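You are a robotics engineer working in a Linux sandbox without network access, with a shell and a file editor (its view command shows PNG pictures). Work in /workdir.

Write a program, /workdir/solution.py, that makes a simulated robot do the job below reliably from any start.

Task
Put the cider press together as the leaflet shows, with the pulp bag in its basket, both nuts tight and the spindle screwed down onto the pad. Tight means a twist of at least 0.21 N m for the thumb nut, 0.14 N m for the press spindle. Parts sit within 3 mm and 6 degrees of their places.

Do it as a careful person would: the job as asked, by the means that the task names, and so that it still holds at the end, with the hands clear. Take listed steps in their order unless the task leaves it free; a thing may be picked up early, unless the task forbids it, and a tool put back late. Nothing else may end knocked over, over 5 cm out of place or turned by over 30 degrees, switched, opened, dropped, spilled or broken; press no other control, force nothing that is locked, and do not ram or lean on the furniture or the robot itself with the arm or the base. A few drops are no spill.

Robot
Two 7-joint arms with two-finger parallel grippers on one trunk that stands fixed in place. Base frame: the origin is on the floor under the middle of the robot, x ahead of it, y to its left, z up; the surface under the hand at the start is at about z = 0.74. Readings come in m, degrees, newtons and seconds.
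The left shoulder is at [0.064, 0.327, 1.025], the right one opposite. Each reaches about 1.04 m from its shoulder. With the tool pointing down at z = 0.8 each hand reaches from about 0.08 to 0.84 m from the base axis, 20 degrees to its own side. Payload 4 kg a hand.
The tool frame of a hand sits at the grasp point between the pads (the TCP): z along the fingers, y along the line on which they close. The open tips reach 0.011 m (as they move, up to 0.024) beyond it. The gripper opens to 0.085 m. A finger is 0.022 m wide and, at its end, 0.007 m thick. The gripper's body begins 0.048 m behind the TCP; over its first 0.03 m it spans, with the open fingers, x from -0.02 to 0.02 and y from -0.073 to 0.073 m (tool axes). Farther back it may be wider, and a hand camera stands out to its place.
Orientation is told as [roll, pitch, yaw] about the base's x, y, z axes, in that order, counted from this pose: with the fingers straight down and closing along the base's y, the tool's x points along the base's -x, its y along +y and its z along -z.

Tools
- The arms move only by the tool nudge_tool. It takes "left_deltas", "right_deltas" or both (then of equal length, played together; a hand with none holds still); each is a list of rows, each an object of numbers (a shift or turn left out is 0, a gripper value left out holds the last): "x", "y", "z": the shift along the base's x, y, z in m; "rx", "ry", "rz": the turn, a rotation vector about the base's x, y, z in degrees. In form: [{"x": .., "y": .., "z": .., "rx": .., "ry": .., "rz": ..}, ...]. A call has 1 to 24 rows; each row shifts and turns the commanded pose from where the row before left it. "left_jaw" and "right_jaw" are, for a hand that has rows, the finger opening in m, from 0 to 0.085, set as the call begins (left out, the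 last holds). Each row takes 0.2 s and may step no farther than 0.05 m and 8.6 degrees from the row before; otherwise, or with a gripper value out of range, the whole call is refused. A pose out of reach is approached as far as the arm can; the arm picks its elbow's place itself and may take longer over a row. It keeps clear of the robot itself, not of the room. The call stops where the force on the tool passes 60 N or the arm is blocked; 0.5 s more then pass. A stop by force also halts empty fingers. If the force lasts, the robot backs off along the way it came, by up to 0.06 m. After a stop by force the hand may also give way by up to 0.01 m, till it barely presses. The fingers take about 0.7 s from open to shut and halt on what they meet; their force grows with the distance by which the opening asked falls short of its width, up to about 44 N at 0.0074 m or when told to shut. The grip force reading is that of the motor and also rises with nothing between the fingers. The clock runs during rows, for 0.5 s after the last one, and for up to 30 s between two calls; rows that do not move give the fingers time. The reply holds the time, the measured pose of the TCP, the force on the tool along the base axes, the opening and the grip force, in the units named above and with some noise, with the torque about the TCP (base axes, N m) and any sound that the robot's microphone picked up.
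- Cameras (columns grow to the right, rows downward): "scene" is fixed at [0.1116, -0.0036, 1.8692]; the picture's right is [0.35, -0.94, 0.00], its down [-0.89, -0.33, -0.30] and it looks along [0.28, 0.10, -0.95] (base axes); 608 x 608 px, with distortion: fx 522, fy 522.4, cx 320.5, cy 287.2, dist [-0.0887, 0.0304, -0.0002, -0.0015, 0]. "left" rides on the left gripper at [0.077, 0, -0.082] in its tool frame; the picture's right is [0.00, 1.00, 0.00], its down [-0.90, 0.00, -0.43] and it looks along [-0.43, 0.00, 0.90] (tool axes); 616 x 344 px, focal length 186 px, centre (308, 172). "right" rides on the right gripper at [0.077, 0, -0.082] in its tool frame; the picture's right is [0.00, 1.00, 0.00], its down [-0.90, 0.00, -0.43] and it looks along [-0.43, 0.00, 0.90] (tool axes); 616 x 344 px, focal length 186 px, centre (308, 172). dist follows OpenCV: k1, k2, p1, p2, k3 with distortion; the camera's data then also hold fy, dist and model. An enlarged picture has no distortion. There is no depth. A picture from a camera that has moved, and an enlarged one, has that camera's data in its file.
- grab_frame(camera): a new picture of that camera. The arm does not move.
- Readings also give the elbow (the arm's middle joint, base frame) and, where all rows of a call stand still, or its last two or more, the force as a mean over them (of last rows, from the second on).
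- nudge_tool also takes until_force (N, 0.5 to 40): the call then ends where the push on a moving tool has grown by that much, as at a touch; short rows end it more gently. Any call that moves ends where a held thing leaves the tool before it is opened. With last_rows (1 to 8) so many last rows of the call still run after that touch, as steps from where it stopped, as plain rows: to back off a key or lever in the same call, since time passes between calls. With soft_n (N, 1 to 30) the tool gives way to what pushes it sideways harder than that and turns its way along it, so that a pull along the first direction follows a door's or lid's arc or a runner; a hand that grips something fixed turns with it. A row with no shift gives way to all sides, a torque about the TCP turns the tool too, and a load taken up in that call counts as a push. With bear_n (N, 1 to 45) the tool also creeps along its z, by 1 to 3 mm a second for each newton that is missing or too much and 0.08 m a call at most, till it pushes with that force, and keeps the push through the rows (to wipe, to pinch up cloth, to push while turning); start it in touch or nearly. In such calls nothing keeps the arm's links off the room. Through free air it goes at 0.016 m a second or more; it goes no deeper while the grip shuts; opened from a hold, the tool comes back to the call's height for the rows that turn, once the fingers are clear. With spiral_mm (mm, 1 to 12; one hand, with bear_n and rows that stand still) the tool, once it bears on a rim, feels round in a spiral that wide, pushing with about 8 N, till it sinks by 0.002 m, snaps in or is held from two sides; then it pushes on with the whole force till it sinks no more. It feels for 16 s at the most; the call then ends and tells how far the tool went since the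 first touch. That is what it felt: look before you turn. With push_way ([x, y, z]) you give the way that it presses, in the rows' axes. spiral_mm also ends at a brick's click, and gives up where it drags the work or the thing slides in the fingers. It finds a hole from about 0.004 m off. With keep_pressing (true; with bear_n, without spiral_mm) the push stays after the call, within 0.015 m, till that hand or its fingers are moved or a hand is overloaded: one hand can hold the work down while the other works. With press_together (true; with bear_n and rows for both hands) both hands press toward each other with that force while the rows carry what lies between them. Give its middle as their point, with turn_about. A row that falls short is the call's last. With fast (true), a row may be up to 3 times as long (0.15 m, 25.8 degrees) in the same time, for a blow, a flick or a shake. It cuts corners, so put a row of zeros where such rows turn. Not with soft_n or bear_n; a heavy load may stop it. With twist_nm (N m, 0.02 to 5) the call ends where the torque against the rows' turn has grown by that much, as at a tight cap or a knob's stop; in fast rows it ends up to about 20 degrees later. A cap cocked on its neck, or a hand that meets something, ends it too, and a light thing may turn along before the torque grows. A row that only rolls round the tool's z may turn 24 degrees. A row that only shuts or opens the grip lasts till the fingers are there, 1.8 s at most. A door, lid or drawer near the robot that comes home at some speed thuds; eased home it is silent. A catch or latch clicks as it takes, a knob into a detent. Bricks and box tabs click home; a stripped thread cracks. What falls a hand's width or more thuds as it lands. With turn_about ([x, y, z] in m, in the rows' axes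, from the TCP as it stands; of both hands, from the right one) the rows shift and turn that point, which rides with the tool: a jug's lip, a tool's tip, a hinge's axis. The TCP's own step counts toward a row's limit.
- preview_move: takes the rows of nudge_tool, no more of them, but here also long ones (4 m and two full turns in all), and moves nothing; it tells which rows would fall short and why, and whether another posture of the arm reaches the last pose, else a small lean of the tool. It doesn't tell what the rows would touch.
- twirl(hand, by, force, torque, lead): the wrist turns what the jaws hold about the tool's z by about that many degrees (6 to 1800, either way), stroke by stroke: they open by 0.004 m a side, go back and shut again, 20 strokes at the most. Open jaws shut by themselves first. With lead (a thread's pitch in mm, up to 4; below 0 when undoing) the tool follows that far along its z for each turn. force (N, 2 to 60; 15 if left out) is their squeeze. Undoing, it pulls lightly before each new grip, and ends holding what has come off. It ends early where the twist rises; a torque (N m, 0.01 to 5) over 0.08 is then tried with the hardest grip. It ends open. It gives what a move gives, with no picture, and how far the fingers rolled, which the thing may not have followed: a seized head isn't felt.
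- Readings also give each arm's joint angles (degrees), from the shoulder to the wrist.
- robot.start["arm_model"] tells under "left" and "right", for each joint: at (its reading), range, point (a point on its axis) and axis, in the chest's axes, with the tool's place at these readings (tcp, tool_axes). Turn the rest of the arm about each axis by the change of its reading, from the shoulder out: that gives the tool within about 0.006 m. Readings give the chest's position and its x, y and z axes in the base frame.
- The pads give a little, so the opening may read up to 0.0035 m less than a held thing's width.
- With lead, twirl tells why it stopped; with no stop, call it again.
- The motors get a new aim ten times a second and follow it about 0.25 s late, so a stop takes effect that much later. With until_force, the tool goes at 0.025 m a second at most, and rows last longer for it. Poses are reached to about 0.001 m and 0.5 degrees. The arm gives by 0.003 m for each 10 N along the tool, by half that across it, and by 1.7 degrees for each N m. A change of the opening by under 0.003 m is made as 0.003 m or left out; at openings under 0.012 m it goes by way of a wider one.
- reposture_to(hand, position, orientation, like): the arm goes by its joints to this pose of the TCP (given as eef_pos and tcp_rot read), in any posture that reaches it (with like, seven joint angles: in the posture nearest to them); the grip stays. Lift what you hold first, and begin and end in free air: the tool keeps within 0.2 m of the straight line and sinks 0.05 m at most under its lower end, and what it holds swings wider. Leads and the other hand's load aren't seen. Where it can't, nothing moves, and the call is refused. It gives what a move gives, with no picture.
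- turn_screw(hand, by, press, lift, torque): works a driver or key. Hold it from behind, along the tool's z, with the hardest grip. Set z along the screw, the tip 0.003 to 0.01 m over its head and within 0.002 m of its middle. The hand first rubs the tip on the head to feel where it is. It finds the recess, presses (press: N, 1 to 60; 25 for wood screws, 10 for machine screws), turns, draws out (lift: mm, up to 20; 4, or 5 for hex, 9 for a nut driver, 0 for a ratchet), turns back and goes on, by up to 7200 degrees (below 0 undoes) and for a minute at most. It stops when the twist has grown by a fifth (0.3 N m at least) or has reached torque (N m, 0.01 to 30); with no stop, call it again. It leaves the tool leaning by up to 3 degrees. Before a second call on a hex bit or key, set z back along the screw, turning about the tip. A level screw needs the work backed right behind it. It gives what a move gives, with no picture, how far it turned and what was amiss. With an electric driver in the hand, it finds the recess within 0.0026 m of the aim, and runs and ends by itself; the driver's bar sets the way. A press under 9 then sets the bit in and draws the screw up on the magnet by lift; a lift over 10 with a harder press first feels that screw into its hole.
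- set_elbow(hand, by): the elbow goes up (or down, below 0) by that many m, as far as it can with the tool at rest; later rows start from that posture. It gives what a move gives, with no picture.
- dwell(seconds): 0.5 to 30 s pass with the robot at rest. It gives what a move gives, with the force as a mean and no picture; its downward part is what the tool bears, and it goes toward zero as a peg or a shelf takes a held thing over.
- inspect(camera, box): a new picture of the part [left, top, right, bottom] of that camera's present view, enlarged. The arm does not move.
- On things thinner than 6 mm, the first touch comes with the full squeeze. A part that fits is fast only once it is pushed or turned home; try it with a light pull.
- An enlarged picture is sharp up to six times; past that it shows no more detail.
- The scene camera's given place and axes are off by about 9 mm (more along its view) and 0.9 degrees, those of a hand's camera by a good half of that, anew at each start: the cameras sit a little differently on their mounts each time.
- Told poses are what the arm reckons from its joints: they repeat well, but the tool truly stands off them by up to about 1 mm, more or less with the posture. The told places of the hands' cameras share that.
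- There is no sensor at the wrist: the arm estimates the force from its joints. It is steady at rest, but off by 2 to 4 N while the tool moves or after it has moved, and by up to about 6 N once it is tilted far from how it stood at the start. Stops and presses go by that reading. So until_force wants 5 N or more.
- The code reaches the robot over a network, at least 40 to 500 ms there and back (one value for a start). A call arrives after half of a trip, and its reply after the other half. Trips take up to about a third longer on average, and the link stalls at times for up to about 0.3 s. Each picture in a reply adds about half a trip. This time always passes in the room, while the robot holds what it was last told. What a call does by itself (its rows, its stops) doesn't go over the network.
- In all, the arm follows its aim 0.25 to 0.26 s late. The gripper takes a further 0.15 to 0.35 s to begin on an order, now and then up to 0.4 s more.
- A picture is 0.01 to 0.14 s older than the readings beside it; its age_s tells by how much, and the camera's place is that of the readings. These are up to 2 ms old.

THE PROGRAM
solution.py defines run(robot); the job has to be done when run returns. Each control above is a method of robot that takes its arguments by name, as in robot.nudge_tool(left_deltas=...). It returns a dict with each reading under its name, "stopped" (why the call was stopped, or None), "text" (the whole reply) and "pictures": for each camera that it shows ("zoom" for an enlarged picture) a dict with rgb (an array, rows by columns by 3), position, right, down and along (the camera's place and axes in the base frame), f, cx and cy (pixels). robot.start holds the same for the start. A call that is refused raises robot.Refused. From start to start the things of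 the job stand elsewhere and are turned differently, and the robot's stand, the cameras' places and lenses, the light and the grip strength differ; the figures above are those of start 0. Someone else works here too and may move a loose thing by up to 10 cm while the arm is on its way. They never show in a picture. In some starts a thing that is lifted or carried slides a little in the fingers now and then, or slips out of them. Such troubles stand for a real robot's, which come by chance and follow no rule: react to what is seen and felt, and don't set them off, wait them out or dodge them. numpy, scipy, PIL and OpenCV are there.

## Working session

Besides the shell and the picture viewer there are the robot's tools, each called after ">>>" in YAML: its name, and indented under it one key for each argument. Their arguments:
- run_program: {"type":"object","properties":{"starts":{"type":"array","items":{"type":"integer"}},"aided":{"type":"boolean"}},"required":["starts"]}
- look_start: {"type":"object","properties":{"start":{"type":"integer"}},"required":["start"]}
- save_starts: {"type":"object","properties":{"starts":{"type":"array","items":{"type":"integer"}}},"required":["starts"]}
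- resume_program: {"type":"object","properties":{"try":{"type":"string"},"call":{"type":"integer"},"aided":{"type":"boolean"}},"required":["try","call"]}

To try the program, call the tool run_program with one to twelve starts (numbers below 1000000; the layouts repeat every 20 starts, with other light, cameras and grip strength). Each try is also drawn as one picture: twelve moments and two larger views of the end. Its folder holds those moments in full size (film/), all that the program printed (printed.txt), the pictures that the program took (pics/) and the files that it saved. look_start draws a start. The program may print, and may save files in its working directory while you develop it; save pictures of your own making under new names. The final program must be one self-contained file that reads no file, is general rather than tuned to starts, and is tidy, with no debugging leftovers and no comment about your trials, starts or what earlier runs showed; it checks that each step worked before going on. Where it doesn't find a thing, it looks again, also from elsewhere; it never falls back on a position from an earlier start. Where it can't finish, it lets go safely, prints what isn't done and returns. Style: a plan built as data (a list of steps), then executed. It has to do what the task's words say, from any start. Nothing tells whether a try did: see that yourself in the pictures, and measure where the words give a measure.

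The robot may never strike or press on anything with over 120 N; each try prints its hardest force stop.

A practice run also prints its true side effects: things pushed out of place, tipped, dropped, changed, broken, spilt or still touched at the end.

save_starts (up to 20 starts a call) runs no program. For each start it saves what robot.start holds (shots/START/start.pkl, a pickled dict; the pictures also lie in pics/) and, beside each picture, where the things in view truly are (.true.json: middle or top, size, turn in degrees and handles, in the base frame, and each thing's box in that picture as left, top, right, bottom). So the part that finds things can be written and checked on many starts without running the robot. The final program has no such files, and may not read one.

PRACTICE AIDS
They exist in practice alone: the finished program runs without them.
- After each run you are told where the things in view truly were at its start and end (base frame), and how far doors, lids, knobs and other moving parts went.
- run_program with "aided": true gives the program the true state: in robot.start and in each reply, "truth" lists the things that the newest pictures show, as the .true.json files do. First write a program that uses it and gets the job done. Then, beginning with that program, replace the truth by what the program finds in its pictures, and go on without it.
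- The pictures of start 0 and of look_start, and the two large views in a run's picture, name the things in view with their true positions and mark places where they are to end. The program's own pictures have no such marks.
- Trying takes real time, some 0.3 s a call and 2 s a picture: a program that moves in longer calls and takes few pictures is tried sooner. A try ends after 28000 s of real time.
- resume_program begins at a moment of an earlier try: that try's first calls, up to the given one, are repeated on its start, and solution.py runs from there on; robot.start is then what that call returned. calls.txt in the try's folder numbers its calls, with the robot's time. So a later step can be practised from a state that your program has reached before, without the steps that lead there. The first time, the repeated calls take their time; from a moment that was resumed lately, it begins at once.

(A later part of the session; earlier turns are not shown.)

```bash
cd /workdir && cat src/f_work.py
```

```text
# ---------------------------------------------------------------- the work

@dataclasses.dataclass
class Thread:
    """How a part is screwed home."""
    pitch: float                        # mm
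    length: float                       # how far above its seat the part begins to be screwed
    depth: float                        # how far the turning fingers reach down past the part's top
    torque: float                       # N m, at which the running down ends
    bar: bool = False                   # whether it has a bar to be tightened by
    stroke: float = 270                 # how far it is turned before it is first let go


@dataclasses.dataclass(eq=False)
class Place:
    """Where and how a thing is set down."""
    kind: Kind
    on: Kind                            # None for the table
    seat: np.ndarray                    # the thing's pose in the frame of what it goes on
    lead: float = 0.0                   # how far above the point of letting go the two first meet
    slack: float = 0.0035               # how much too high it may be let go
    lean: float = 17                    # how far the hand may lean there
    any_turn: bool = False
    search: bool = False                # whether the way in may be felt for in a spiral
    aims: tuple = ((0, 0),) * 3         # how far beside the place seen each try aims (tool axes)
    mark: Shape = None                  # what shows the place best, in the frame of the seat
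    stands: tuple = ((0.013, 0.011, -0.006), (0, 0, 0))     # from where the hand looks at it (tool axes)
    thread: Thread = None

    def viewpoints(self, tool):
        """The poses from which the hand looks at the place before it goes down to a tool pose."""
        return [raised(tool, self.lead + 0.015) @ frame(offset) for offset in self.stands]

    def entries(self, seat):
        """The poses in which a thing may be let go, for a seat in the base frame."""
        turns = [frame(yaw=yaw) for yaw in range(0, 360, 15)] if self.any_turn else self.kind.turns()
        return [raised(seat, self.thread.length if self.thread else 0.0) @ spin for spin in turns]


@dataclasses.dataclass
class Grasp:
    """An arm, its grip and tool pose for taking a thing, and the place to which that lets it go."""
    arm: Arm
    grip: Grip
    tool: np.ndarray
    place: Place


INVENTORY = [(BASE, 1), (LEAFLET, 1), (RACK, 1), (BEAM, 1), (RING, 1), (HOOP, 1), (PLATE, 1), (BAG, 1), (APPLE, 5),
             (NUT, 2), (PAD, 1), (SPINDLE, 1)]
YAWS = (0, 30, -30, 60, -60, 90, -90, 120, -120, 150, -150, 180)
RACK_HOLE = Place(SPINDLE, RACK, frame([0, 0.072, 0.006]), lead=0.021, slack=0.006, lean=60, any_turn=True, search=True,
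                  mark=Shape([], box((-9, 9), (-9, 9), (19, 20)), rectangle((-6.6, 6.6), (-6.6, 6.6), 21)),
                  stands=((0, 0.035, 0), (0, -0.03, 0)))


def on_table(kind, pose, any_turn=False):
    """A place where a thing is set down for the time being."""
    return Place(kind, None, pose, slack=0.012, lean=60, any_turn=any_turn)


def bite(tool, depth):
    """Where the middle of the tips goes from a point (tool axes), for their lowest corner to be so far below it."""
    sine, cosine = abs(tool[2, 0]), -tool[2, 2]
    along = (depth - 0.011 * sine) / cosine
    if along > 0.002 or sine < 0.5:
        return along * UP
    return np.array([math.copysign(0.011 - (depth - 0.002 * cosine) / sine, tool[2, 0]), 0, 0.002])


def gripping(grip, pose, floor, side, pitch):
    """The tool pose for a grip on a thing, with the tips above the floor; side is 1, or -1 for the hand turned round."""
    point = apply(pose, np.array(grip.point) / 1000)
    x, y, z = side * unit(np.cross(UP, pose[:3, 2]) if grip.turned and not level(pose) else pose[:3, :3] @ grip.across)
    depth = min(grip.depth / 1000, point[2] - floor - 0.0015 - abs(z) * (grip.opening / 2000 + 0.0075))
    tool = tool_pose([0, 0, 0], 0, pitch)
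    tool = tool @ frame(bite(tool, depth) + [grip.aside / 1000, 0, -reach_of_tips(grip.width / 1000)])
    return frame(point, turn([math.degrees(math.asin(z)), 0, 0]), math.degrees(math.atan2(-x, y))) @ tool


def unlikeness(a, b):
    """The difference of two poses, a degree counting as much as a millimetre."""
    return np.linalg.norm(rotvec(a[:3, :3] @ b[:3, :3].T)) + 1000 * apart(a, b)


def most_like(poses, pose):
    """That of the poses which is turned most nearly like a given one."""
    return min(poses, key=lambda other: np.linalg.norm(other[:3, :3] - pose[:3, :3]))


class Job:
    """The two arms at work on the press."""

    def __init__(self, robot):
        self.robot, self.scene = robot, Scene()
        self.arms = [Arm(robot, side, self.scene) for side in ("left", "right")]
        self.scans = itertools.cycle([(0.48, 90), (0.38, 120), (0.54, 60)])
        self.views, self.outline, self.failed_grasps = [], None, []

    def support(self, place):
        """The thing that a place is on, or None for the table."""
        return self.scene.of(place.on)[0] if place.on else None

    def seat(self, place):
        """The pose of a place in the base frame."""
        return self.support(place).pose @ place.seat if place.on else place.seat

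    def nearest_arms(self, thing):
        """The arms that may go to a thing, the nearer one first."""
        arms = [arm for arm in self.arms if arm.sign * thing.pose[1, 3] > -0.25]
        return sorted(arms, key=lambda arm: -arm.sign * thing.pose[1, 3])

    def make_room(self, arm):
        """Send the other arm aside."""
        for other in self.arms:
            if other is not arm and apart(other.aim, other.home) > 0.01:
                other.go_home()

    # ------------------------------------------------------------ looking

    def scan(self, arm, x, yaw):
        """Pictures of this arm's half of the table."""
        self.make_room(arm)
        views = []
        for y, pitch in ((0.49, -3), (0.27, -12), (0.04, -12)):
            pose = tool_pose([0, 0, 0], arm.sign * yaw, pitch)
            pose = shifted(pose, [x, arm.sign * y, 1.14] - apply(pose @ MOUNT, [0, 0, 0]))
            if arm.route(pose, 0.085):
                arm.travel(pose, 0.085)
                views.append(arm.picture((90, 0, 526, 244)))
        return views

    def calibrate(self, arm, views):
        """Find how the camera sits on the hand, from the finger pads and from views round the base."""
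        arm.mount[:], pads = np.eye(4), []
        for opening, window in ((0.085, (160, 160, 456, 325)), (0.06, (180, 165, 436, 308))):
            arm.jaws(opening)
            pads.append(arm.picture(window))
        mount_by_pads(pads)
        base = self.scene.search(BASE, views)
        if base is None:
            raise Setback("the press base is not to be seen")
        middle, round_views = apply(base, [0, 0, 0.05]), []
        for yaw in (30, 130, 215, 300):
            if arm.face(middle, 0.33, arm.bearing(base) + arm.sign * yaw):
                round_views.append(arm.picture(arm.window_on(apply(base, BASE.shape.corners() * [0.9, 0.9, 0.6]))))
        if len(round_views) < 2:
            raise Setback(f"the {arm.side} camera cannot get round the press base")
        base = mount_by_turns(round_views, [refine(BASE, base, [view], (), 12)[0] for view in round_views])
        if fit(BASE.shape, base, round_views + views[-1:], (3, 3, 1, 0, 0, 1), pad_views=pads,
               widths=(4, 3, 3, 2, 2, 1.5, 1.2, 1.2, 1.2))[1] < 0.45:
            raise Setback(f"the {arm.side} camera's views do not agree")
        arm.calibrated = True

    def survey(self):
        """Calibrate the cameras and find all that is on the table; each time from another viewpoint."""
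        scene, viewpoint = self.scene, next(self.scans)
        scene.things.clear()
        self.clear_hands()
        for arm in self.arms:
            views = self.scan(arm, *viewpoint)
            if not arm.calibrated:
                self.calibrate(arm, views)
            self.views += views
        for kind, count in INVENTORY:
            while len(scene.of(kind)) < count and scene.add(kind, self.views):
                pass
            if len(scene.of(kind)) < count and kind is not APPLE:
                raise Setback(f"no {kind.name} is to be seen")
        self.outline = cv2.convexHull(np.float32([t.pose[:2, 3] for t in scene.things if t.kind is not APPLE]))
        scene.surveyed = True

    def look_round(self, arm, thing, distance, radius):
        """Pictures of a thing and what is round it, from two sides, or three if it may have fallen."""
        self.make_room(arm)
        middle, views = middle_of(thing.kind, thing.pose), []
        middle[2] = middle[2] if thing.on else min(middle[2], TABLE + 0.05)
        square = middle + np.array([(-1, -1, 0), (-1, 1, 0), (1, -1, 0), (1, 1, 0)]) * radius
        for yaw, pitch in ((120, 0), (230, 0), (310, 12), (50, 12), (180, 12)):
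            heading = arm.bearing(thing.pose) + arm.sign * yaw
            if len(views) < 2 + thing.disturbed and arm.face(middle, distance, heading, pitch):
                views.append(arm.picture(arm.window_on(square)))
        return views

    def locate(self, thing, views):
        """Find a thing in these views, near where it was."""
        scene = self.scene
        root, *others = scene.supports(thing)
        pose = scene.search(root.kind, views, Grid.about(root.pose, 0.27), [root, *scene.carried_by(root)],
                            root.pose, root.disturbed)
        if pose is None:
            raise Missing(root)
        scene.move(root, pose)
        for other in others:
            self.relocate(other, views, 3)

    def relocate(self, thing, views, span):
        """Correct the pose of a thing that cannot be far off."""
        yaws = range(0, 180, 10) if thing.place and thing.kind is SPINDLE else (0,)
        pose, share = max((refine(thing.kind, thing.pose @ frame(yaw=yaw), views, self.scene.solids(thing), span)
                           for yaw in yaws), key=lambda found: found[1])
        if share < thing.kind.sure - 0.1 * (thing.kind is BAG):     # the basket hides most of the bag
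            raise Missing(thing)
        self.scene.move(thing, pose)

    def check_hold(self, arm, view):
        """See how the thing sits in the fingers: it may have slid down, tilted or rolled."""
        kind, pose, best = arm.held.kind, view.tool @ arm.hold, 0.0
        axes = frame(apply(view.tool, UP * (reach_of_tips(arm.opening) - arm.grip.depth / 2000)), yaw=yaw_of(view.tool))
        shifts, tilts, rolls = (starts if kind.play[k] > 1 else (0,) for k, starts in
                                ((0, (0, -2, 2)), (4, (0, -4, 4, -8, 8)), (5, range(-24, 25, 8))))
        for slide, shift, tilt, roll in itertools.product((0, 3, 6, 9, 12, -3), shifts, tilts, rolls):
            start = nudged(pose, axes, np.array([shift, 0, -slide, 0, tilt, 0])) @ frame(yaw=roll)
            found, share = fit(kind.shape, start, [view], kind.play, axes)
            change = inverse(axes) @ found @ inverse(pose) @ axes
            cost = np.abs(np.r_[1000 * change[:3, 3], rotvec(change[:3, :3])]) @ [0.015, 0, 0.004, 0.015, 0.025, 0.003]
            if share * (1 - cost) > best:
                arm.hold, best = inverse(view.tool) @ found, share * (1 - cost)

    # ------------------------------------------------------------ choosing

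    def landings(self, arm, thing, place, hold, opening):
        """Tool poses that bring a thing to its place, best first."""
        room = self.scene.room(thing)
        tools = [entry @ inverse(hold) for entry in place.entries(self.seat(place))]
        tools = [t for t in tools if t[2, 2] < 0 and lean_of(t) <= place.lean]
        tools = [t for t in tools if abs(t[2, 1]) < min(abs(other[2, 1]) for other in tools) + 0.1]
        wrist = -arm.sign * place.thread.stroke / 2 if place.thread else 20
        for tool in sorted(tools, key=lambda t: abs(arm.wrist_at(t) - wrist)):
            turns = swung(tool, tool @ hold, np.linspace(0, -place.thread.stroke, 7)) if place.thread else [tool]
            path = [*place.viewpoints(tool), *turns, drawn_back(turns[-1]), raised(drawn_back(turns[-1]), 0.05)]
            if min(room.gap(room.near, pose, hand_dots(opening)[1]) for pose in path) > 0.004 and arm.reaches(path):
                yield tool

    def landing(self, arm, place):
        """The best tool pose that brings what the arm holds to a place, or None."""
        tools = itertools.islice(self.landings(arm, arm.held, place, arm.hold, arm.grip.opening / 1000), 4)
        return min(tools, key=lambda tool: not arm.route(arm.above(raised(tool, place.lead + 0.015))), default=None)

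    def approaches(self, arm, thing, near):
        """Grips and tool poses for taking a thing, best first, each with a key that its turned likes share."""
        kind, options = thing.kind, []
        turns, grips = kind.turns() if level(thing.pose) else [np.eye(4)], kind.rest_at(thing.pose).grips
        grips = grips + [like for grip in grips for like in grip.likes() if thing.cramped]
        floor = floor_under(kind, thing.pose)
        for (rank, grip), spin, side in itertools.product(enumerate(grips), turns, (1, -1)):
            height = apply(thing.pose @ spin, np.array(grip.point) / 1000)[2]
            for order, pitch in enumerate(grip.pitches):
                tool = gripping(grip, thing.pose @ spin, floor, side, pitch)
                failures = sum(unlikeness(tool, other) < 20 for other in self.failed_grasps)
                cost = 60 * ((order + 1) // 2) + 10 * rank + abs(arm.wrist_at(tool) - 20) + 150 * failures
                cost += 300 * abs(tool[2, 1]) - 15000 * height * upright(thing.pose)
                if (near is not None or failures < 2) and abs(tool[2, 1]) < 0.72:
                    options.append((cost if near is None else unlikeness(tool, near), grip, tool, (rank, side, pitch)))
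        return [option[1:] for option in sorted(options, key=lambda option: option[0])]

    def grasp_for(self, arm, thing, place, near=None):
        """The best way for this arm to take a thing and bring it to a place, or None; if given, near a tool pose."""
        room, lands = self.scene.room(thing, thing.on), {}
        for grip, tool, key in self.approaches(arm, thing, near):
            opening = grip.opening / 1000
            ends, rest = hand_dots(opening)
            if room.gap(room.tight, tool, ends) < 0.0005 or room.gap(room.near, tool, rest) < 0.004:
                continue
            if key not in lands:
                lands[key] = any(True for _ in self.landings(arm, thing, place, inverse(tool) @ thing.pose, opening))
            if lands[key] and arm.reaches([raised(tool, 0.06), tool]):
                return Grasp(arm, grip, tool, place)
        return None

    def direct_grasp(self, thing, place):
        """A grasp that brings a thing to its place, or that stands it up; None if there is none."""
        arms = self.nearest_arms(thing)
        ways = [(arm, place) for arm in arms] + [(arms[0], stage) for stage in self.stand_ups(thing, arms[0])]
< truncated lines 275-310 >
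...stand_ups(self, thing, arm):
        """Places where a thing can be stood up, or laid on its side if it is upside down."""
        kind = thing.kind
        if upright(thing.pose) and not thing.held:
            return []
        if kind is SPINDLE:
            return [RACK_HOLE]
        if thing.pose[2, 2] < -0.9:
            return [on_table(kind, pose) for pose in self.spots(thing, kind.upsets[0], arm)]
        return [on_table(kind, pose, True) for pose in self.spots(thing, kind.rests[0], arm, (0,))]

    def stages(self, thing, place, arm):
        """Places on the table from which a thing could be taken better."""
        yaws = YAWS if thing.kind.period == 180 or not level(thing.pose) else (0,)
        for pose in self.spots(thing, thing.kind.rest_at(thing.pose), arm, yaws):
            thing.held = True
            better = self.direct_grasp(Thing(thing.kind, pose), place)
            thing.held = False
            if better:
                yield on_table(thing.kind, pose)

    # ------------------------------------------------------------ handling

    def take(self, thing, place):
        """Pick a thing up; gives the grasp, which tells where it goes."""
        grasp = self.choose(thing, place)
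        for _ in range(4):
            arm, opening, before = grasp.arm, grasp.grip.opening / 1000, thing.pose
            self.failed_grasps.append(grasp.tool)
            self.make_room(arm)
            if thing.on or upright(thing.pose) and not thing.disturbed:
                arm.travel(arm.above(raised(grasp.tool, grasp.grip.depth / 1000 + 0.04), opening), opening)
                self.locate(thing, [arm.picture()])
            else:
                self.locate(thing, self.look_round(arm, thing, 0.22, 0.03 + thing.kind.shape.high.max() * 0.6))
            if apart(before, thing.pose) < 0.012:
                grasp = self.grasp_for(arm, thing, grasp.place, grasp.tool)
                if grasp:
                    self.close_on(thing, grasp)
                    return grasp
            grasp = self.choose(thing, place)
        raise Setback(f"the {thing.kind.name} does not keep still")

    def close_on(self, thing, grasp):
        """Go down to a thing, grip it and lift it."""
        arm, grip, tool = grasp.arm, grasp.grip, grasp.tool
        mouth = shifted(tool, unit(UP - tool[2, 1] * tool[:3, 1]) * (grip.depth / 1000 + 0.008))
        if apart(arm.aim, mouth) > 0.015 or np.linalg.norm(arm.error(mouth)[1]) > 6:
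            arm.travel(arm.above(mouth, grip.opening / 1000), grip.opening / 1000)
        arm.glide(at_height(mouth, arm.aim[2, 3]), grip.opening / 1000)
        touched = arm.feel(mouth, step=0.005) or arm.feel(tool)
        if touched and arm.pose[2, 3] - tool[2, 3] > 0.0025:
            arm.rise(0.02)
            raise Setback(f"the fingers met something on their way to the {thing.kind.name}")
        arm.settle(raised(tool, 0.001 * touched))
        arm.jaws(0.0)
        if abs(arm.opening + 0.001 - grip.width / 1000) > 0.004:
            arm.jaws(grip.opening / 1000)
            arm.rise(0.02)
            raise Missing(thing)
        hold = inverse(arm.pose) @ thing.pose
        hold[1, 3] -= apply(inverse(arm.pose) @ tool, [0, 0, 0])[1]
        arm.held, arm.hold, arm.grip, arm.held_width = thing, hold, grip, arm.opening
        thing.beds = ((thing.on, thing.pose),)
        thing.held, thing.disturbed, thing.cramped, thing.on, thing.arm = True, True, False, None, arm
        self.failed_grasps.clear()
        arm.rise(0.03)

    def line_up(self, arm, place, tool):
        """Hold the thing over its place and look at both; gives the corrected pose for the tool."""
        thing, supports = arm.held, self.scene.supports(self.support(place))
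        sights = [(t.kind.shape, t.pose) for t in supports] + [(place.mark, self.seat(place))] * bool(place.mark)
        pictures = []
        for viewpoint in place.viewpoints(tool):
            arm.travel(arm.above(viewpoint))
            pictures.append([arm.look_at(*sight) for sight in [(thing.kind.shape, thing.pose), *sights]])
        (first, second), *views = zip(*pictures)
        self.check_hold(arm, second.shared_with(first))
        for support, its_views in zip(supports, views):
            self.relocate(support, its_views, 5)
        seat = self.seat(place)
        if place.mark:
            seen = sweep(place.mark, seat, views[-1], (3, 3, 0, 0, 0, 0))
            seen, share = fit(place.mark, seen, views[-1], (2, 2, 0, 0, 0, 0 if place.any_turn else 1))
            seat = seen if share > 0.4 else seat
        return most_like([entry @ inverse(arm.hold) for entry in place.entries(seat)], tool)

    def lower(self, arm, place, tool, search):
        """Bring the held thing down to where it is let go; True if it got there."""
        arm.glide(at_height(tool, arm.aim[2, 3]))
        mouth = raised(tool, place.lead + 0.005)
        if not arm.feel(mouth, step=0.005):
            arm.settle(mouth)
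            arm.feel(raised(arm.aim, -place.lead - 0.011), force=10, step=0.0025)
        if search and 0.001 < arm.pose[2, 3] - tool[2, 3] < place.lead + 0.003:
            arm.play([arm.aim] * 2, bear_n=10, spiral_mm=3, push_way=[0, 0, -1])
            arm.aim = arm.pose
        return -0.008 < arm.pose[2, 3] - tool[2, 3] < place.slack

    def catch_thread(self, arm, place):
        """Turn the held thing under a light push; True if it then holds against a pull."""
        thing = arm.held
        top = thing.kind.shape.high * UP
        axis, tops = frame(apply(thing.pose, top)), [apply(thing.pose, top)]
        for _ in range(3):
            arm.play(swung(arm.aim, axis, np.linspace(0, -place.thread.stroke / 3, 13)[1:]), bear_n=5)
            arm.aim = at_height(arm.aim, arm.pose[2, 3])
            tops.append(apply(thing.pose, top))
        caught = frame(np.r_[np.mean(tops, 0)[:2], thing.pose[2, 3]], yaw=yaw_of(thing.pose))
        arm.glide(raised(arm.aim, 0.002))
        if not arm.feel(raised(arm.aim, place.lead + 0.006), force=7, step=0.001):
            return False
        thing.pose = caught
        return True

    def let_go(self, arm, on=None):
        """Open the fingers and take the hand off a thing."""
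        thing, arm.held = arm.held, None
        thing.held, thing.on = False, on
        if not level(thing.pose):
            thing.pose = lying(thing.kind, thing.pose)
        arm.jaws(arm.grip.opening / 1000)
        if apart(arm.aim, drawn_back(arm.aim)):
            arm.glide(drawn_back(arm.aim), step=0.01)
        arm.rise(arm.grip.depth / 1000 + 0.035)

    def put(self, arm, place):
        """Set the held thing down at a place."""
        thing, tool = arm.held, self.landing(arm, place)
        if tool is None:
            raise Setback(f"the {thing.kind.name} cannot be brought to its place like this")
        thing.beds += ((self.support(place), tool @ arm.hold),) * bool(place.on)
        for attempt, (x, y) in enumerate(place.aims):
            tool = self.line_up(arm, place, tool)
            if self.lower(arm, place, tool @ frame([x, y, 0]), place.search and attempt > 0):
                if not place.thread or self.catch_thread(arm, place):
                    return self.let_go(arm, self.support(place))
            arm.rise(0.01)
        raise Setback(f"the {thing.kind.name} does not go into its place")

    def fetch(self, thing, place):
        """Get a thing into a hand in such a way that it can go to its place; gives that arm."""
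        for arm in self.arms:
            if arm.held is thing:
                return arm
        for _ in range(5):
            grasp = self.take(thing, place)
            if grasp.place is place:
                return grasp.arm
            self.put(grasp.arm, grasp.place)
            grasp.arm.go_home()
        raise Setback(f"the {thing.kind.name} cannot be taken the right way")

    def sits(self, thing, place, views):
        """Whether these views show a thing where it belongs."""
        blockers = self.scene.solids(thing)
        seat = most_like(place.entries(self.seat(place)), thing.pose)
        thing.pose, share = refine(thing.kind, seat, views, blockers, 4)
        askew, its_share = tipped(thing.kind, thing.pose, views, blockers)
        if share < 0.35 and its_share < 0.28:
            raise Missing(thing)
        if its_share > share and (lean_of(askew) > 3 or askew[2, 3] - seat[2, 3] > 0.003):
            thing.pose = askew
            return False
        return apart(thing.pose, seat) < 0.003

    def touch_top(self, arm, thing, yaw):
        """Feel with shut fingers how high a thing stands."""
        tool = tool_pose(apply(thing.pose, thing.kind.shape.high * UP) + UP * reach_of_tips(0), yaw)
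        arm.travel(arm.above(raised(tool, 0.012), 0.0), 0.0)
        if not arm.feel(raised(tool, -0.012), force=6, step=0.002):
            raise Missing(thing)
        thing.pose = raised(thing.pose, arm.pose[2, 3] - tool[2, 3])
        arm.glide(raised(arm.aim, 0.008))

    # ------------------------------------------------------------ the steps

    def fit_part(self, place):
        """Bring a part to its place, or onto the start of its thread, unless it has fallen into place."""
        loose = [t for t in self.scene.of(place.kind) if t.place is None]
        thing = min(loose, key=lambda t: (t.arm is None, apart(t.pose, self.seat(place))))
        there = thing.on is self.support(place)
        if not (there and (place.thread or self.sits(thing, place, self.look_round(thing.arm, thing, 0.22, 0.08)))):
            arm = self.fetch(thing, place)
            self.put(arm, place)
            if not (place.thread or self.sits(thing, place, [arm.look_at(thing.kind.shape, thing.pose)])):
                raise Setback(f"the {thing.kind.name} does not sit right")
        thing.place = place

    def tighten(self, place):
        """Run a part down its thread, till it is felt to be down and has twice resisted the twist."""
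        if not any(t.place is place for t in self.scene.things):
            self.fit_part(place)
        thing, thread = next(t for t in self.scene.things if t.place is place), place.thread
        arm, grip, resisted = thing.arm, thing.kind.grip, False
        yaw = arm.bearing(thing.pose) + 260
        self.make_room(arm)
        for _ in range(12):
            self.touch_top(arm, thing, yaw)
            height = thing.pose[2, 3] - self.seat(place)[2, 3]
            top = apply(thing.pose, thing.kind.shape.high * UP)
            tool = tool_pose(top + UP * (reach_of_tips(grip.width / 1000) - thread.depth), yaw)
            arm.jaws(grip.opening / 1000)
            if height < -0.0025 or arm.feel(tool):
                raise Missing(thing)
            arm.settle(tool)
            down, again = height < 0.002, resisted
            if down and thread.bar:
                resisted = arm.crank()
            elif down and again:
                resisted = arm.wrench()
            else:
                resisted = arm.twirl(thread)
                thing.pose = raised(thing.pose, arm.pose[2, 3] - tool[2, 3])
            arm.jaws(max(arm.opening, grip.opening / 1000))
            arm.glide(at_height(arm.aim, tool[2, 3] + thread.depth + 0.012))
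            if down and again and resisted:
                return arm.rise(0.02)
        raise Setback(f"the {thing.kind.name} does not get tight")

    def clear_hands(self):
        """Send both arms aside."""
        for arm in self.arms:
            arm.go_home()

    # ------------------------------------------------------------ setbacks

    def seek(self, thing):
        """Look for a thing that is not where it was: on what it stood on, round about, then all over the table."""
        scene = self.scene
        root, *others = scene.supports(thing)
        arms = [arm for arm in self.arms if arm.held] or self.nearest_arms(root)
        but, fallen = [root, *scene.carried_by(root)], root.disturbed
        views = self.look_round(arms[0], root, 0.36, 0.22)
        pose = scene.search(root.kind, views, Grid.about(root.pose, 0.3), but, root.pose if others else None, fallen)
        if pose is None:
            viewpoint = next(self.scans)
            views = [view for arm in arms[::-1] for view in self.scan(arm, *viewpoint)]
            pose = scene.search(root.kind, views, but=but, fallen=fallen)
        if pose is None:
            root.disturbed = bool(root.kind.grip)
            raise Missing(root)
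        scene.move(root, pose)
        for other in others:
            try:
                self.relocate(other, self.look_round(arms[0], other, 0.22, 0.08), 8)
            except Missing:
                if other.place and not other.place.thread:
                    raise
                other.on, other.place, other.disturbed = None, None, True
                return self.seek(other)

    def park(self, arm):
        """Set down what the arm holds, so that it can be taken anew."""
        thing = arm.held
        spots = [on_table(thing.kind, pose) for rest in thing.kind.upsets for pose in self.spots(thing, rest, arm)]
        for place in spots + self.stand_ups(thing, arm):
            if self.landing(arm, place) is not None:
                return self.put(arm, place)

    def recover(self, setback):
        """Get back to a state from which a step can be tried again."""
        if isinstance(setback, Dropped):
            thing = setback.thing
            beds = [bed for bed in thing.beds if apart(bed[1], thing.pose) < 0.025]
            thing.on, thing.pose = beds[0] if beds else (None, thing.pose)
            thing.arm.jaws(thing.arm.grip.opening / 1000)
        for arm in self.arms:
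            arm.aim = arm.pose
            arm.rise()
        if isinstance(setback, Missing):
            return self.seek(setback.thing)
        for arm in self.arms:
            if arm.held:
                self.park(arm)

    def perform(self, step):
        """Do a step, trying again after setbacks."""
        setback, patience = None, 5.0
        while patience > 0:
            try:
                if setback:
                    self.recover(setback)
                return step.action(self, *step.details)
            except (Setback, self.robot.Refused) as new:
                setback = new
                patience -= 0.4 if isinstance(setback, Dropped) else 1
                print(f"{step.text}: {setback}")
        raise setback

    def give_up(self):
        """Put down what the hands hold and take them away."""
        for arm in self.arms:
            with contextlib.suppress(Setback, self.robot.Refused):
                if arm.held:
                    self.recover(None)
            with contextlib.suppress(Setback, self.robot.Refused):
                if arm.held:
                    arm.feel(at_height(arm.aim, TABLE))
                    self.let_go(arm)
            with contextlib.suppress(Setback, self.robot.Refused):
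                arm.go_home()
```

```bash
cd /workdir && sed -n 268,314p src/f_work.py && cat src/g_plan.py src/z_main.py && cat src/b_parts.py
```

```text
                return Grasp(arm, grip, tool, place)
        return None

    def direct_grasp(self, thing, place):
        """A grasp that brings a thing to its place, or that stands it up; None if there is none."""
        arms = self.nearest_arms(thing)
        ways = [(arm, place) for arm in arms] + [(arms[0], stage) for stage in self.stand_ups(thing, arms[0])]
        return next(filter(None, (self.grasp_for(arm, thing, stage) for arm, stage in ways)), None)

    def staged_grasp(self, thing, place):
        """A grasp that moves a thing to where there is a direct one; None if there is none."""
        grasps = (self.grasp_for(arm, thing, stage) for arm in self.nearest_arms(thing)
                  for stage in self.stages(thing, place, arm))
        return next(filter(None, grasps), None)

    def choose(self, thing, place):
        """A direct grasp if there is room for a firm one, else a staged one."""
        ways = (self.staged_grasp, self.direct_grasp) if thing.cramped else (self.direct_grasp, self.staged_grasp)
        grasp = next(filter(None, (way(thing, place) for way in ways)), None)
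        if grasp is None:
            thing.cramped = True
            raise Awkward(thing)
        return grasp

    def spots(self, thing, rest, arm, yaws=YAWS):
        """Poses of a rest in the roomiest parts of the table, turned by these yaws."""
        room = self.scene.room(thing)
        free = cv2.distanceTransform(np.uint8(room.tight < TABLE + 0.002), cv2.DIST_L2, 3) * room.grid.cell
        points = room.grid.points(0)[::10, ::10].reshape(-1, 3)
        points = points[[cv2.pointPolygonTest(self.outline, tuple(p[:2]), False) > 0 for p in points]]
        rest = shifted(rest.pose, UP * TABLE - middle_of(thing.kind, rest.pose) * [1, 1, 0])
        radius = np.linalg.norm(apply(rest, thing.kind.dots)[:, :2], axis=1).max()
        points = points[room.grid.read(free, points) > radius + 0.02]
        for _ in range(6):
            if not len(points):
                return
            stretch = np.abs(np.linalg.norm(points[:, :2] - arm.shoulder[:2], axis=1) - 0.42)
            way = np.abs(points[:, 1] - thing.pose[1, 3])
            point = points[np.argmax(room.grid.read(free, points).clip(0, 0.13) - 0.3 * stretch - 0.05 * way)]
            points = points[np.linalg.norm(points - point, axis=1) > 0.1]
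            yield from (frame(point, yaw=yaw) @ rest for yaw in yaws)

    def stand_ups(self, thing, arm):
        """Places where a thing can be stood up, or laid on its side if it is upside down."""
        kind = thing.kind
        if upright(thing.pose) and not thing.held:
            return []
# ---------------------------------------------------------------- the plan

@dataclasses.dataclass
class Step:
    """One line of the plan: a method of Job and what it is given."""
    text: str
    action: callable
    details: tuple = ()


def fitting(text, kind, on, seat, **options):
    """The step that sets a part down at its place."""
    return Step(text, Job.fit_part, (Place(kind, on, seat, **options),))


def screwing(name, kind, on, seat, **options):
    """The two steps that screw a part home."""
    details = (Place(kind, on, seat, lean=9, any_turn=True, **options),)
    return Step(f"start {name} on its thread", Job.fit_part, details), Step(f"tighten {name}", Job.tighten, details)


ROUND_ABOUT = ((0, 0), (0.0015, 0), (-0.0015, 0), (0, 0.0013), (0, -0.0013))
POCKETS = [frame(yaw=22.5 + 45 * k) @ frame([0.054, 0, 0.004], yaw=90) for k in range(8)]
ON_STUD = dict(lead=0.003, slack=0.005, search=True, mark=studs_shape([0], 0, 10),
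               stands=((-0.02, 0.012, 0), (-0.014, -0.004, 0)),
               thread=Thread(pitch=1.25, length=0.0075, depth=0.0105, torque=0.4))
PLAN = [
    Step("find the parts", Job.survey),
    fitting("set the pocket ring round the boss", RING, BASE, frame([0, 0, 0.036]), lead=0.006, search=True),
    *[fitting(f"stand stave {number} in its pocket", STAVE, RING, pocket, lead=0.02, slack=0.006, aims=ROUND_ABOUT)
      for number, pocket in enumerate(POCKETS, 1)],
    fitting("set the top hoop on the staves", HOOP, RING, frame([0, 0, 0.078]), lead=0.018, slack=0.009),
    fitting("put the pulp bag in the basket", BAG, BASE, frame([0, 0, 0.042]), lead=0.09, slack=0.005),
    fitting("lay the pressing plate on the bag", PLATE, BASE, frame([0, 0, 0.108]), lead=0.03),
    fitting("set the pressure pad on the plate", PAD, PLATE, frame([0, 0, 0.024]), lead=0.007, aims=ROUND_ABOUT),
    fitting("lay the cross beam over the studs", BEAM, BASE, frame([0, 0, 0.156]), lead=0.025, search=True,
            mark=studs_shape([-POST, POST], 2, 26), stands=((0.025, 0.045, 0), (0.015, -0.045, 0))),
    *screwing("the first thumb nut", NUT, BEAM, frame([POST / 1000, 0, 0.016]), **ON_STUD),
    *screwing("the second thumb nut", NUT, BEAM, frame([-POST / 1000, 0, 0.016]), **ON_STUD),
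    *screwing("the spindle", SPINDLE, BEAM, frame([0, 0, -0.0078]), lead=0.006, aims=ROUND_ABOUT,
              thread=Thread(pitch=4, length=0.0178, depth=0.0048, torque=0.2, bar=True)),
    Step("take the hands away", Job.clear_hands),
]

def run(robot):
    """Carry out the plan; where a step cannot be done, let go safely and tell what is left."""
    job = Job(robot)
    for done, step in enumerate(PLAN):
        try:
            job.perform(step)
        except Exception as reason:
            print(f"Stopped: {reason}. Not done: " + "; ".join(step.text for step in PLAN[done:]))
            return job.give_up()
    print("The press is put together.")
# ---------------------------------------------------------------- shapes of the parts (mm, z from the underside)

POST = 118.3                            # from the middle of the base to a post
RACK_SLOTS = [frame([x, y, 0.006]) for y in (-0.0225, 0.0225) for x in (-0.099, -0.033, 0.033, 0.099)]


def loop(points):
    """Lines drawn round a level outline."""
    points = np.asarray(points, float) / 1000
    return [((points[k - 1], points[k]), UP) for k in range(len(points))]


def circle(radius, z, at=(0, 0)):
    angles = np.radians(np.arange(0, 360, 15))
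    return loop(np.c_[at[0] + radius * np.cos(angles), at[1] + radius * np.sin(angles), np.full(len(angles), z)])


def rectangle(x, y, z):
    return loop([(x[0], y[0], z), (x[1], y[0], z), (x[1], y[1], z), (x[0], y[1], z)])


def base_shape():
    """A round tray with an octagonal boss, a spout toward -y and two posts that end in studs."""
    floor, rim, arm = 36, 50, 29
    wall = lathe([(89, floor), (92, rim), (88, rim), (84, floor)], 24)
    wall = [face for face in wall if not (face[:, 1].mean() < 0 and abs(face[:, 0].mean()) < 0.015)]
    faces = lathe([(44.5, 39), (43.2, 42), (0, 42)], 8, flats=True)
    blank = wall + rod(89, floor - 6, floor, 24) + box((-15, 15), (-114, -85), (floor - 4, rim - 0.5))
    lines = [(ends, normal) for ends, normal in circle(92, rim) + circle(88, rim) if ends[0][1] + ends[1][1] > -0.172]
    for side in (-1, 1):
        faces += lathe([(7, arm), (7, 157), (4, 157), (4, 181), (3, 182), (0, 182)], 16, (side * POST, 0))
        blank += box(sorted((side * 85, side * 134)), (-15, 15), (arm - 8, arm))
        lines += rectangle((side * 96, side * 134), (-15, 15), arm)[1:]
        lines += loop([(side * 14.5, -92, rim), (side * 14.5, -114, rim)])[1:]
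    return Shape(faces, blank, lines)


def ring_shape():
    lines = [(apply(frame(yaw=22.5 + 45 * k), ends), normal)
             for k in range(8) for ends, normal in rectangle((48, 60), (-18, 18), 24)]
    return Shape(lathe([(45.5, 0), (62.5, 0), (62.5, 24), (45.5, 24), (45.5, 0)], 8, flats=True), lines=lines)


def pockets_shape():
    pocket = box((49, 59), (-17, 17), (0, 24))
    return Shape([face for k in range(8) for face in moved(pocket, frame(yaw=22.5 + 45 * k))])


def hoop_shape():
    outside = lathe([(65.5, 0), (62.5, 6), (62.5, 21), (49.6, 21), (49.6, 18)], 8, flats=True)
    return Shape(outside, lathe([(49.6, 18), (59.5, 18), (59.5, 6), (65.5, 0)], 8, flats=True))


def stave_shape():
    sections = [(15.65, 3.65, 0), (16.5, 4.5, 1.3), (16.5, 4.5, 90.7), (15.65, 3.65, 92)]
    rings = [np.array([(-x, -y, z), (x, -y, z), (x, y, z), (-x, y, z)]) / 1000 for x, y, z in sections]
    walls = [np.array([a[k - 1], a[k], b[k], b[k - 1]]) for a, b in zip(rings, rings[1:]) for k in range(4)]
    return Shape(walls + [rings[-1], rings[0][::-1]])


def bag_shape():
    body, knot = lathe([(37.3, 0), (40.3, 8), (40.3, 54), (33.3, 63)], 24), lathe([(7, 71), (10.8, 88), (0, 88)], 16)
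    return Shape(body + knot, lathe([(33.3, 63), (7, 63), (7, 71)], 24))


def plate_shape():
    return Shape(lathe([(16.8, 0), (45.5, 0), (46.5, 1), (46.5, 12), (25.2, 12), (25.2, 30.2), (16.8, 30.2),
                        (16.8, 0)]))


def pad_shape():
    return Shape(lathe([(0, 0), (16, 0), (16, 6.7), (22, 6.7), (22, 15.6), (0, 15.6)]), lines=circle(7.4, 15.6))


def beam_shape():
    half = [(30, -17), (134, -12), (134, 12), (30, 17)]
    lines = circle(13, 16) + circle(6.3, 16) + circle(4.7, 16, (POST, 0)) + circle(4.7, 16, (-POST, 0))
    return Shape(prism(half + [(-x, -y) for x, y in half], 0, 16), lines=lines)


def nut_shape():
    return Shape(lathe([(4.4, 0), (8.6, 0), (8.6, 4.2), (14.7, 4.2), (14.7, 14), (4.4, 14), (4.4, 0)], 24))


def spindle_shape():
    screw = lathe([(0, 0), (4.8, 0), (5.8, 1), (5.8, 64), (12.3, 64), (12.3, 84), (11.3, 85), (0, 85)], 20)
    return Shape(screw + moved(rod(4, -40, 40, 14), frame([0, 0, 0.075], turn([0, 90, 0]))))


def studs_shape(xs, low, top):
    return Shape([face for x in xs for face in lathe([(4, low), (4, top - 1), (3, top), (0, top)], 16, (x, 0))])


def rack_shape():
    """A block with eight slots and a square hole."""
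    lines = rectangle((-6.6, 6.6), (65.4, 78.6), 27)
    for slot in RACK_SLOTS:
        lines += [(apply(slot, ends), normal) for ends, normal in rectangle((-16.8, 16.8), (-4.8, 4.8), 21)]
    return Shape(box((-135.5, 135.5), (-47, 92), (0, 27)), lines=lines)


def leaflet_shape():
    """A sloping sheet, ruled into panels."""
    slope = frame(rotation=turn([0, -60, 0]))
    rules = [((8, y, 0), (272, y, 0)) for y in range(-200, 201, 100)]
    rules += [((x, -200, 0), (x, 200, 0)) for x in range(96, 273, 88)]
    lines = [ends for ends, _ in rectangle((0, 320), (-210, 210), 0)[1:]] + list(np.array(rules) / 1000)
    strips = [box((x, x + 10), (-210, 210), (-1, 0))[4] for x in range(0, 320, 10)]
    return Shape([], moved(strips, slope), [(apply(slope, ends), slope[:3, 2]) for ends in lines])


def apple_shape(height):
    return Shape(lathe([(0, 0), (25, 3), (39, 22), (41, 42), (35, height - 17), (18, height - 4), (0, height)], 16))


# ---------------------------------------------------------------- shapes of a hand (mm, in the tool's frame)

def reach_of_tips(opening):
    """How far the finger tips stand beyond the TCP at this opening (both in m)."""
    return math.sqrt(0.0575 ** 2 - (opening / 2 - 0.0055) ** 2) - 0.0332


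def mirrored(half_width, y, z):
    """Faces of a box on one finger and of its like on the other."""
    return [face for side in (-1, 1) for face in box((-half_width, half_width), sorted(side * np.array(y)), z)]


def pads_shape(opening):
    gap, tip = 500 * opening, 1000 * reach_of_tips(opening)
    return Shape(mirrored(11, (gap, gap + 7.2), (tip - 37.5, tip - 1.5)), behind_fingers=False)


@functools.lru_cache(None)
def gripper_shape(opening):
    """The gripper as it hides things from its camera, a little larger than it is."""
    gap, tip = 500 * opening, 1000 * reach_of_tips(opening)
    return Shape([], box((-22, 22), (-40, 40), (-120, -48))
                 + mirrored(12, (gap - 0.7, gap + 8.5), (tip - 39, tip))
                 + mirrored(9, (gap + 6, gap + 16), (tip - 45, tip - 4))
                 + mirrored(21, (gap, gap + 22), (tip - 60, tip - 36))
                 + mirrored(21, (gap, 75), (-80, tip - 52)))


@functools.lru_cache(None)
def hand_dots(opening):
    """Points on the fingers' ends, and on the rest of the hand with its wrist and camera."""
    gap, tip = 500 * opening, 1000 * reach_of_tips(opening)
    ends = mirrored(11, (gap, gap + 7.5), (tip - 38, tip)) + mirrored(8, (gap + 7, gap + 13), (tip - 38, tip - 9))
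    links = (mirrored(20, (gap, gap + 22), (tip - 55, tip - 38)) + mirrored(20, (gap, gap + 32), (tip - 70, tip - 47))
             + mirrored(20, (gap, 62 + gap / 4), (-95, tip - 70)))
    body = box((-21, 21), (-42, 42), (-78, -48)) + rod(46, -300, -78, 12) + box((40, 112), (-24, 24), (-125, -68))
    return Shape([], ends).dots(0.004), Shape([], body + links).dots(0.012)


# ---------------------------------------------------------------- kinds of things

@dataclasses.dataclass
class Grip:
    """A way to take a thing between the fingers (mm, in the thing's frame)."""
    point: tuple
    across: np.ndarray                  # the line on which the fingers close
    width: float
    opening: float                      # on the way to it and from it
    depth: float                        # how far the fingers reach down past the point
    pitches: tuple = (0, 8, -8, 16, -16, 24, -24, 36, -36)
    turned: bool = False                # whether the thing is round there
    aside: float = 0                    # how far the middle of the pads is from the point

    def likes(self):
        """The same grip with the edges or the very ends of the fingers, for where there is little room."""
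        pitches = tuple(0.8 * pitch for pitch in self.pitches)
        return [dataclasses.replace(self, pitches=pitches, depth=depth, aside=aside)
                for depth in (self.depth, 0.6 * self.depth) for aside in (0, 7, -7)]


@dataclasses.dataclass(eq=False)
class Rest:
    """A way in which a thing may stand or lie, and how it is then taken."""
    pose: np.ndarray
    grips: list


@dataclasses.dataclass(eq=False)
class Kind:
    """A sort of thing: what it looks like, how it may lie on the table and how it is taken."""
    name: str
    shape: Shape
    period: float                       # the turn after which it looks the same; 0 if it is round
    cues: tuple                         # weights of paint and of edges in the search for it
    paint: tuple = None                 # hue, its spread and the saturation; None for dark grey
    painted: Shape = None               # the portion that has the paint, if it is not the whole
    sought: Shape = None                # the portion by which it is sought, if it is not the whole
    sure: float = 0.5                   # the share of its outline that has to match the pictures
    vague: float = 8                    # how far off (mm) the first guess at its place may be
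    grip: Grip = None                   # for when it is upright; None for what is never taken
    upsets: tuple = ()                  # its other rests, first that on its side
    play: tuple = (1.5, 0.3, 2, 0, 0, 0)    # how it may shift (mm) and turn (degrees) between the fingers

    def dots(self):
        return self.shape.dots(0.012)

    def rests(self):
        return [Rest(np.eye(4), [self.grip]), *self.upsets]

    def rest_at(self, pose):
        """The rest that a pose is nearest to."""
        up = pose[2, :3]
        return min(self.rests, key=lambda rest: abs(rest.pose[2, 2] - up[2]) - abs(rest.pose[2, :2] @ up[:2]) / 2)

    def turns(self):
        """The turns about its axis that leave it the same."""
        return [frame(yaw=yaw) for yaw in np.arange(0, 360, self.period or 15)]


X_AXIS, Y_AXIS, Z_AXIS = np.eye(3)
FLAT = turn([0, 0, 22.5]) @ X_AXIS      # the direction of an octagon's first flat
ON_SIDE, OVER = turn([90, 0, 0]), turn([0, 180, 0])
SLANTS = (45, -45, 52, -52, 38, -38, 58, -58)
GREEN = (148, 42, 0.26)
LOOSE = (1, 0.5, 2, 1, 2, 0.5)


def turning_grips(point, width, opening, depth):
    """A slanting grip, with which a thing can be given a quarter turn, and a straight one to carry it elsewhere."""
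    return [Grip(point, X_AXIS, width, opening, depth, pitches, True) for pitches in (SLANTS, Grip.pitches)]


def disc_upsets(low, high, width, opening):
    """A disc whose rim lies between these heights: on its side, and upside down."""
    by_rim = turning_grips((0, 0, (low + high) / 2), width, opening, 9.5)
    by_faces = Grip((0, 0, high / 2), Z_AXIS, high, high + 12, 5)
    return [Rest(frame([0, high / 2000, width / 2000], ON_SIDE), [*by_rim, by_faces]),
            Rest(frame(UP * high / 1000, OVER), by_rim)]


def stave_upset(roll, across, width, height):
    """A stave that lies on one of its long sides."""
    grips = [Grip((0, 0, 70), across, width, width + 15, 8, SLANTS)]
    grips += [Grip((0, 0, z), across, width, width + gap, 8) for gap in (15, 8) for z in (46, 78, 14)]
    return Rest(frame([0, 0.046, height / 2000], ON_SIDE @ turn([0, 0, roll])), grips)


def spindle_upset():
    """A spindle that lies on its tip and its head; it is taken by the screw or by the bar."""
    grips = [Grip((0, 0, 35), X_AXIS, 11.6, 24, 10, SLANTS, turned=True)]
    grips += [Grip((0, 0, z), X_AXIS, 11.6, 22, 10, turned=True) for z in (48, 30, 14)]
    grips += [Grip((x, 0, 75), Z_AXIS, 8, 20, 10) for x in (28, -28)]
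    return Rest(frame([0, 0.074, 0.0056], turn([84.1, 0, 0])), grips)


BASE = Kind("press base", base_shape(), 360, cues=(0.75, 0.75), paint=GREEN, sure=0.4)
RACK = Kind("rack", rack_shape(), 360, cues=(0.7, 0.7), paint=(10, 15, 0.35))
LEAFLET = Kind("leaflet", leaflet_shape(), 360, cues=(0, 1.7), sought=Shape(box((0, 5), (-210, 210), (0, 4))), sure=0.3)
APPLE = Kind("apple", apple_shape(130), 0, cues=(1.5, 0), paint=(28, 30, 0.5), sought=apple_shape(80))
RING = Kind("pocket ring", ring_shape(), 45, cues=(2, 1), painted=pockets_shape(), sure=0.38,
            grip=Grip(54 * FLAT + 24 * UP, FLAT, 17, 32, 15.5), play=LOOSE)
STAVE = Kind("stave", stave_shape(), 180, cues=(0.8, 0.8), paint=(38, 12, 0.35),
             grip=Grip((0, 0, 92), Y_AXIS, 9, 22, 28), play=(0, 0.3, 2, 0, 0, 0),
             upsets=[stave_upset(0, X_AXIS, 33, 9), stave_upset(90, Y_AXIS, 9, 33)])
HOOP = Kind("top hoop", hoop_shape(), 45, cues=(0, 2), grip=Grip(56 * FLAT + 21 * UP, FLAT, 13, 28, 11), play=LOOSE)
BAG = Kind("pulp bag", bag_shape(), 0, cues=(1, 1), paint=(39, 12, 0.16), vague=28,
           grip=Grip((0, 0, 88), Y_AXIS, 20, 38, 20),
           upsets=[Rest(frame([0, 0.044, 0.041], ON_SIDE), turning_grips((0, 0, 80), 20, 38, 12))])
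PLATE = Kind("pressing plate", plate_shape(), 0, cues=(0.67, 0.67), paint=(28, 9, 0.33),
             grip=Grip((0, 0, 30), Y_AXIS, 50, 62, 15.5),
             upsets=[Rest(frame([0, 0.015, 0.0465], ON_SIDE), turning_grips((0, 0, 24), 50, 62, 10)),
                     Rest(frame([0, 0, 0.0302], OVER), turning_grips((31.6, 0, 0), 29.7, 40, 10))])
PAD = Kind("pressure pad", pad_shape(), 0, cues=(0.62, 0.62), paint=GREEN,
           grip=Grip((0, 0, 16), Y_AXIS, 44, 58, 7.5), upsets=disc_upsets(6.7, 15.6, 44, 58))
BEAM = Kind("cross beam", beam_shape(), 180, cues=(0.67, 0.67), paint=GREEN,
            grip=Grip((0, 0, 16), Y_AXIS, 34, 50, 14), play=LOOSE)
NUT = Kind("thumb nut", nut_shape(), 0, cues=(0.52, 0.52), paint=(50, 12, 0.6), sure=0.45,
           grip=Grip((0, 0, 14), Y_AXIS, 28.6, 44, 12), upsets=disc_upsets(4.2, 14, 28.6, 44))
SPINDLE = Kind("spindle", spindle_shape(), 180, cues=(1, 1), paint=GREEN, painted=Shape(rod(12.3, 64, 85)),
               grip=Grip((0, 0, 85), turn([0, 0, 29]) @ Y_AXIS, 24.6, 42, 17), play=(1, 0.5, 2, 1, 2, 3),
               upsets=[spindle_upset()])
```

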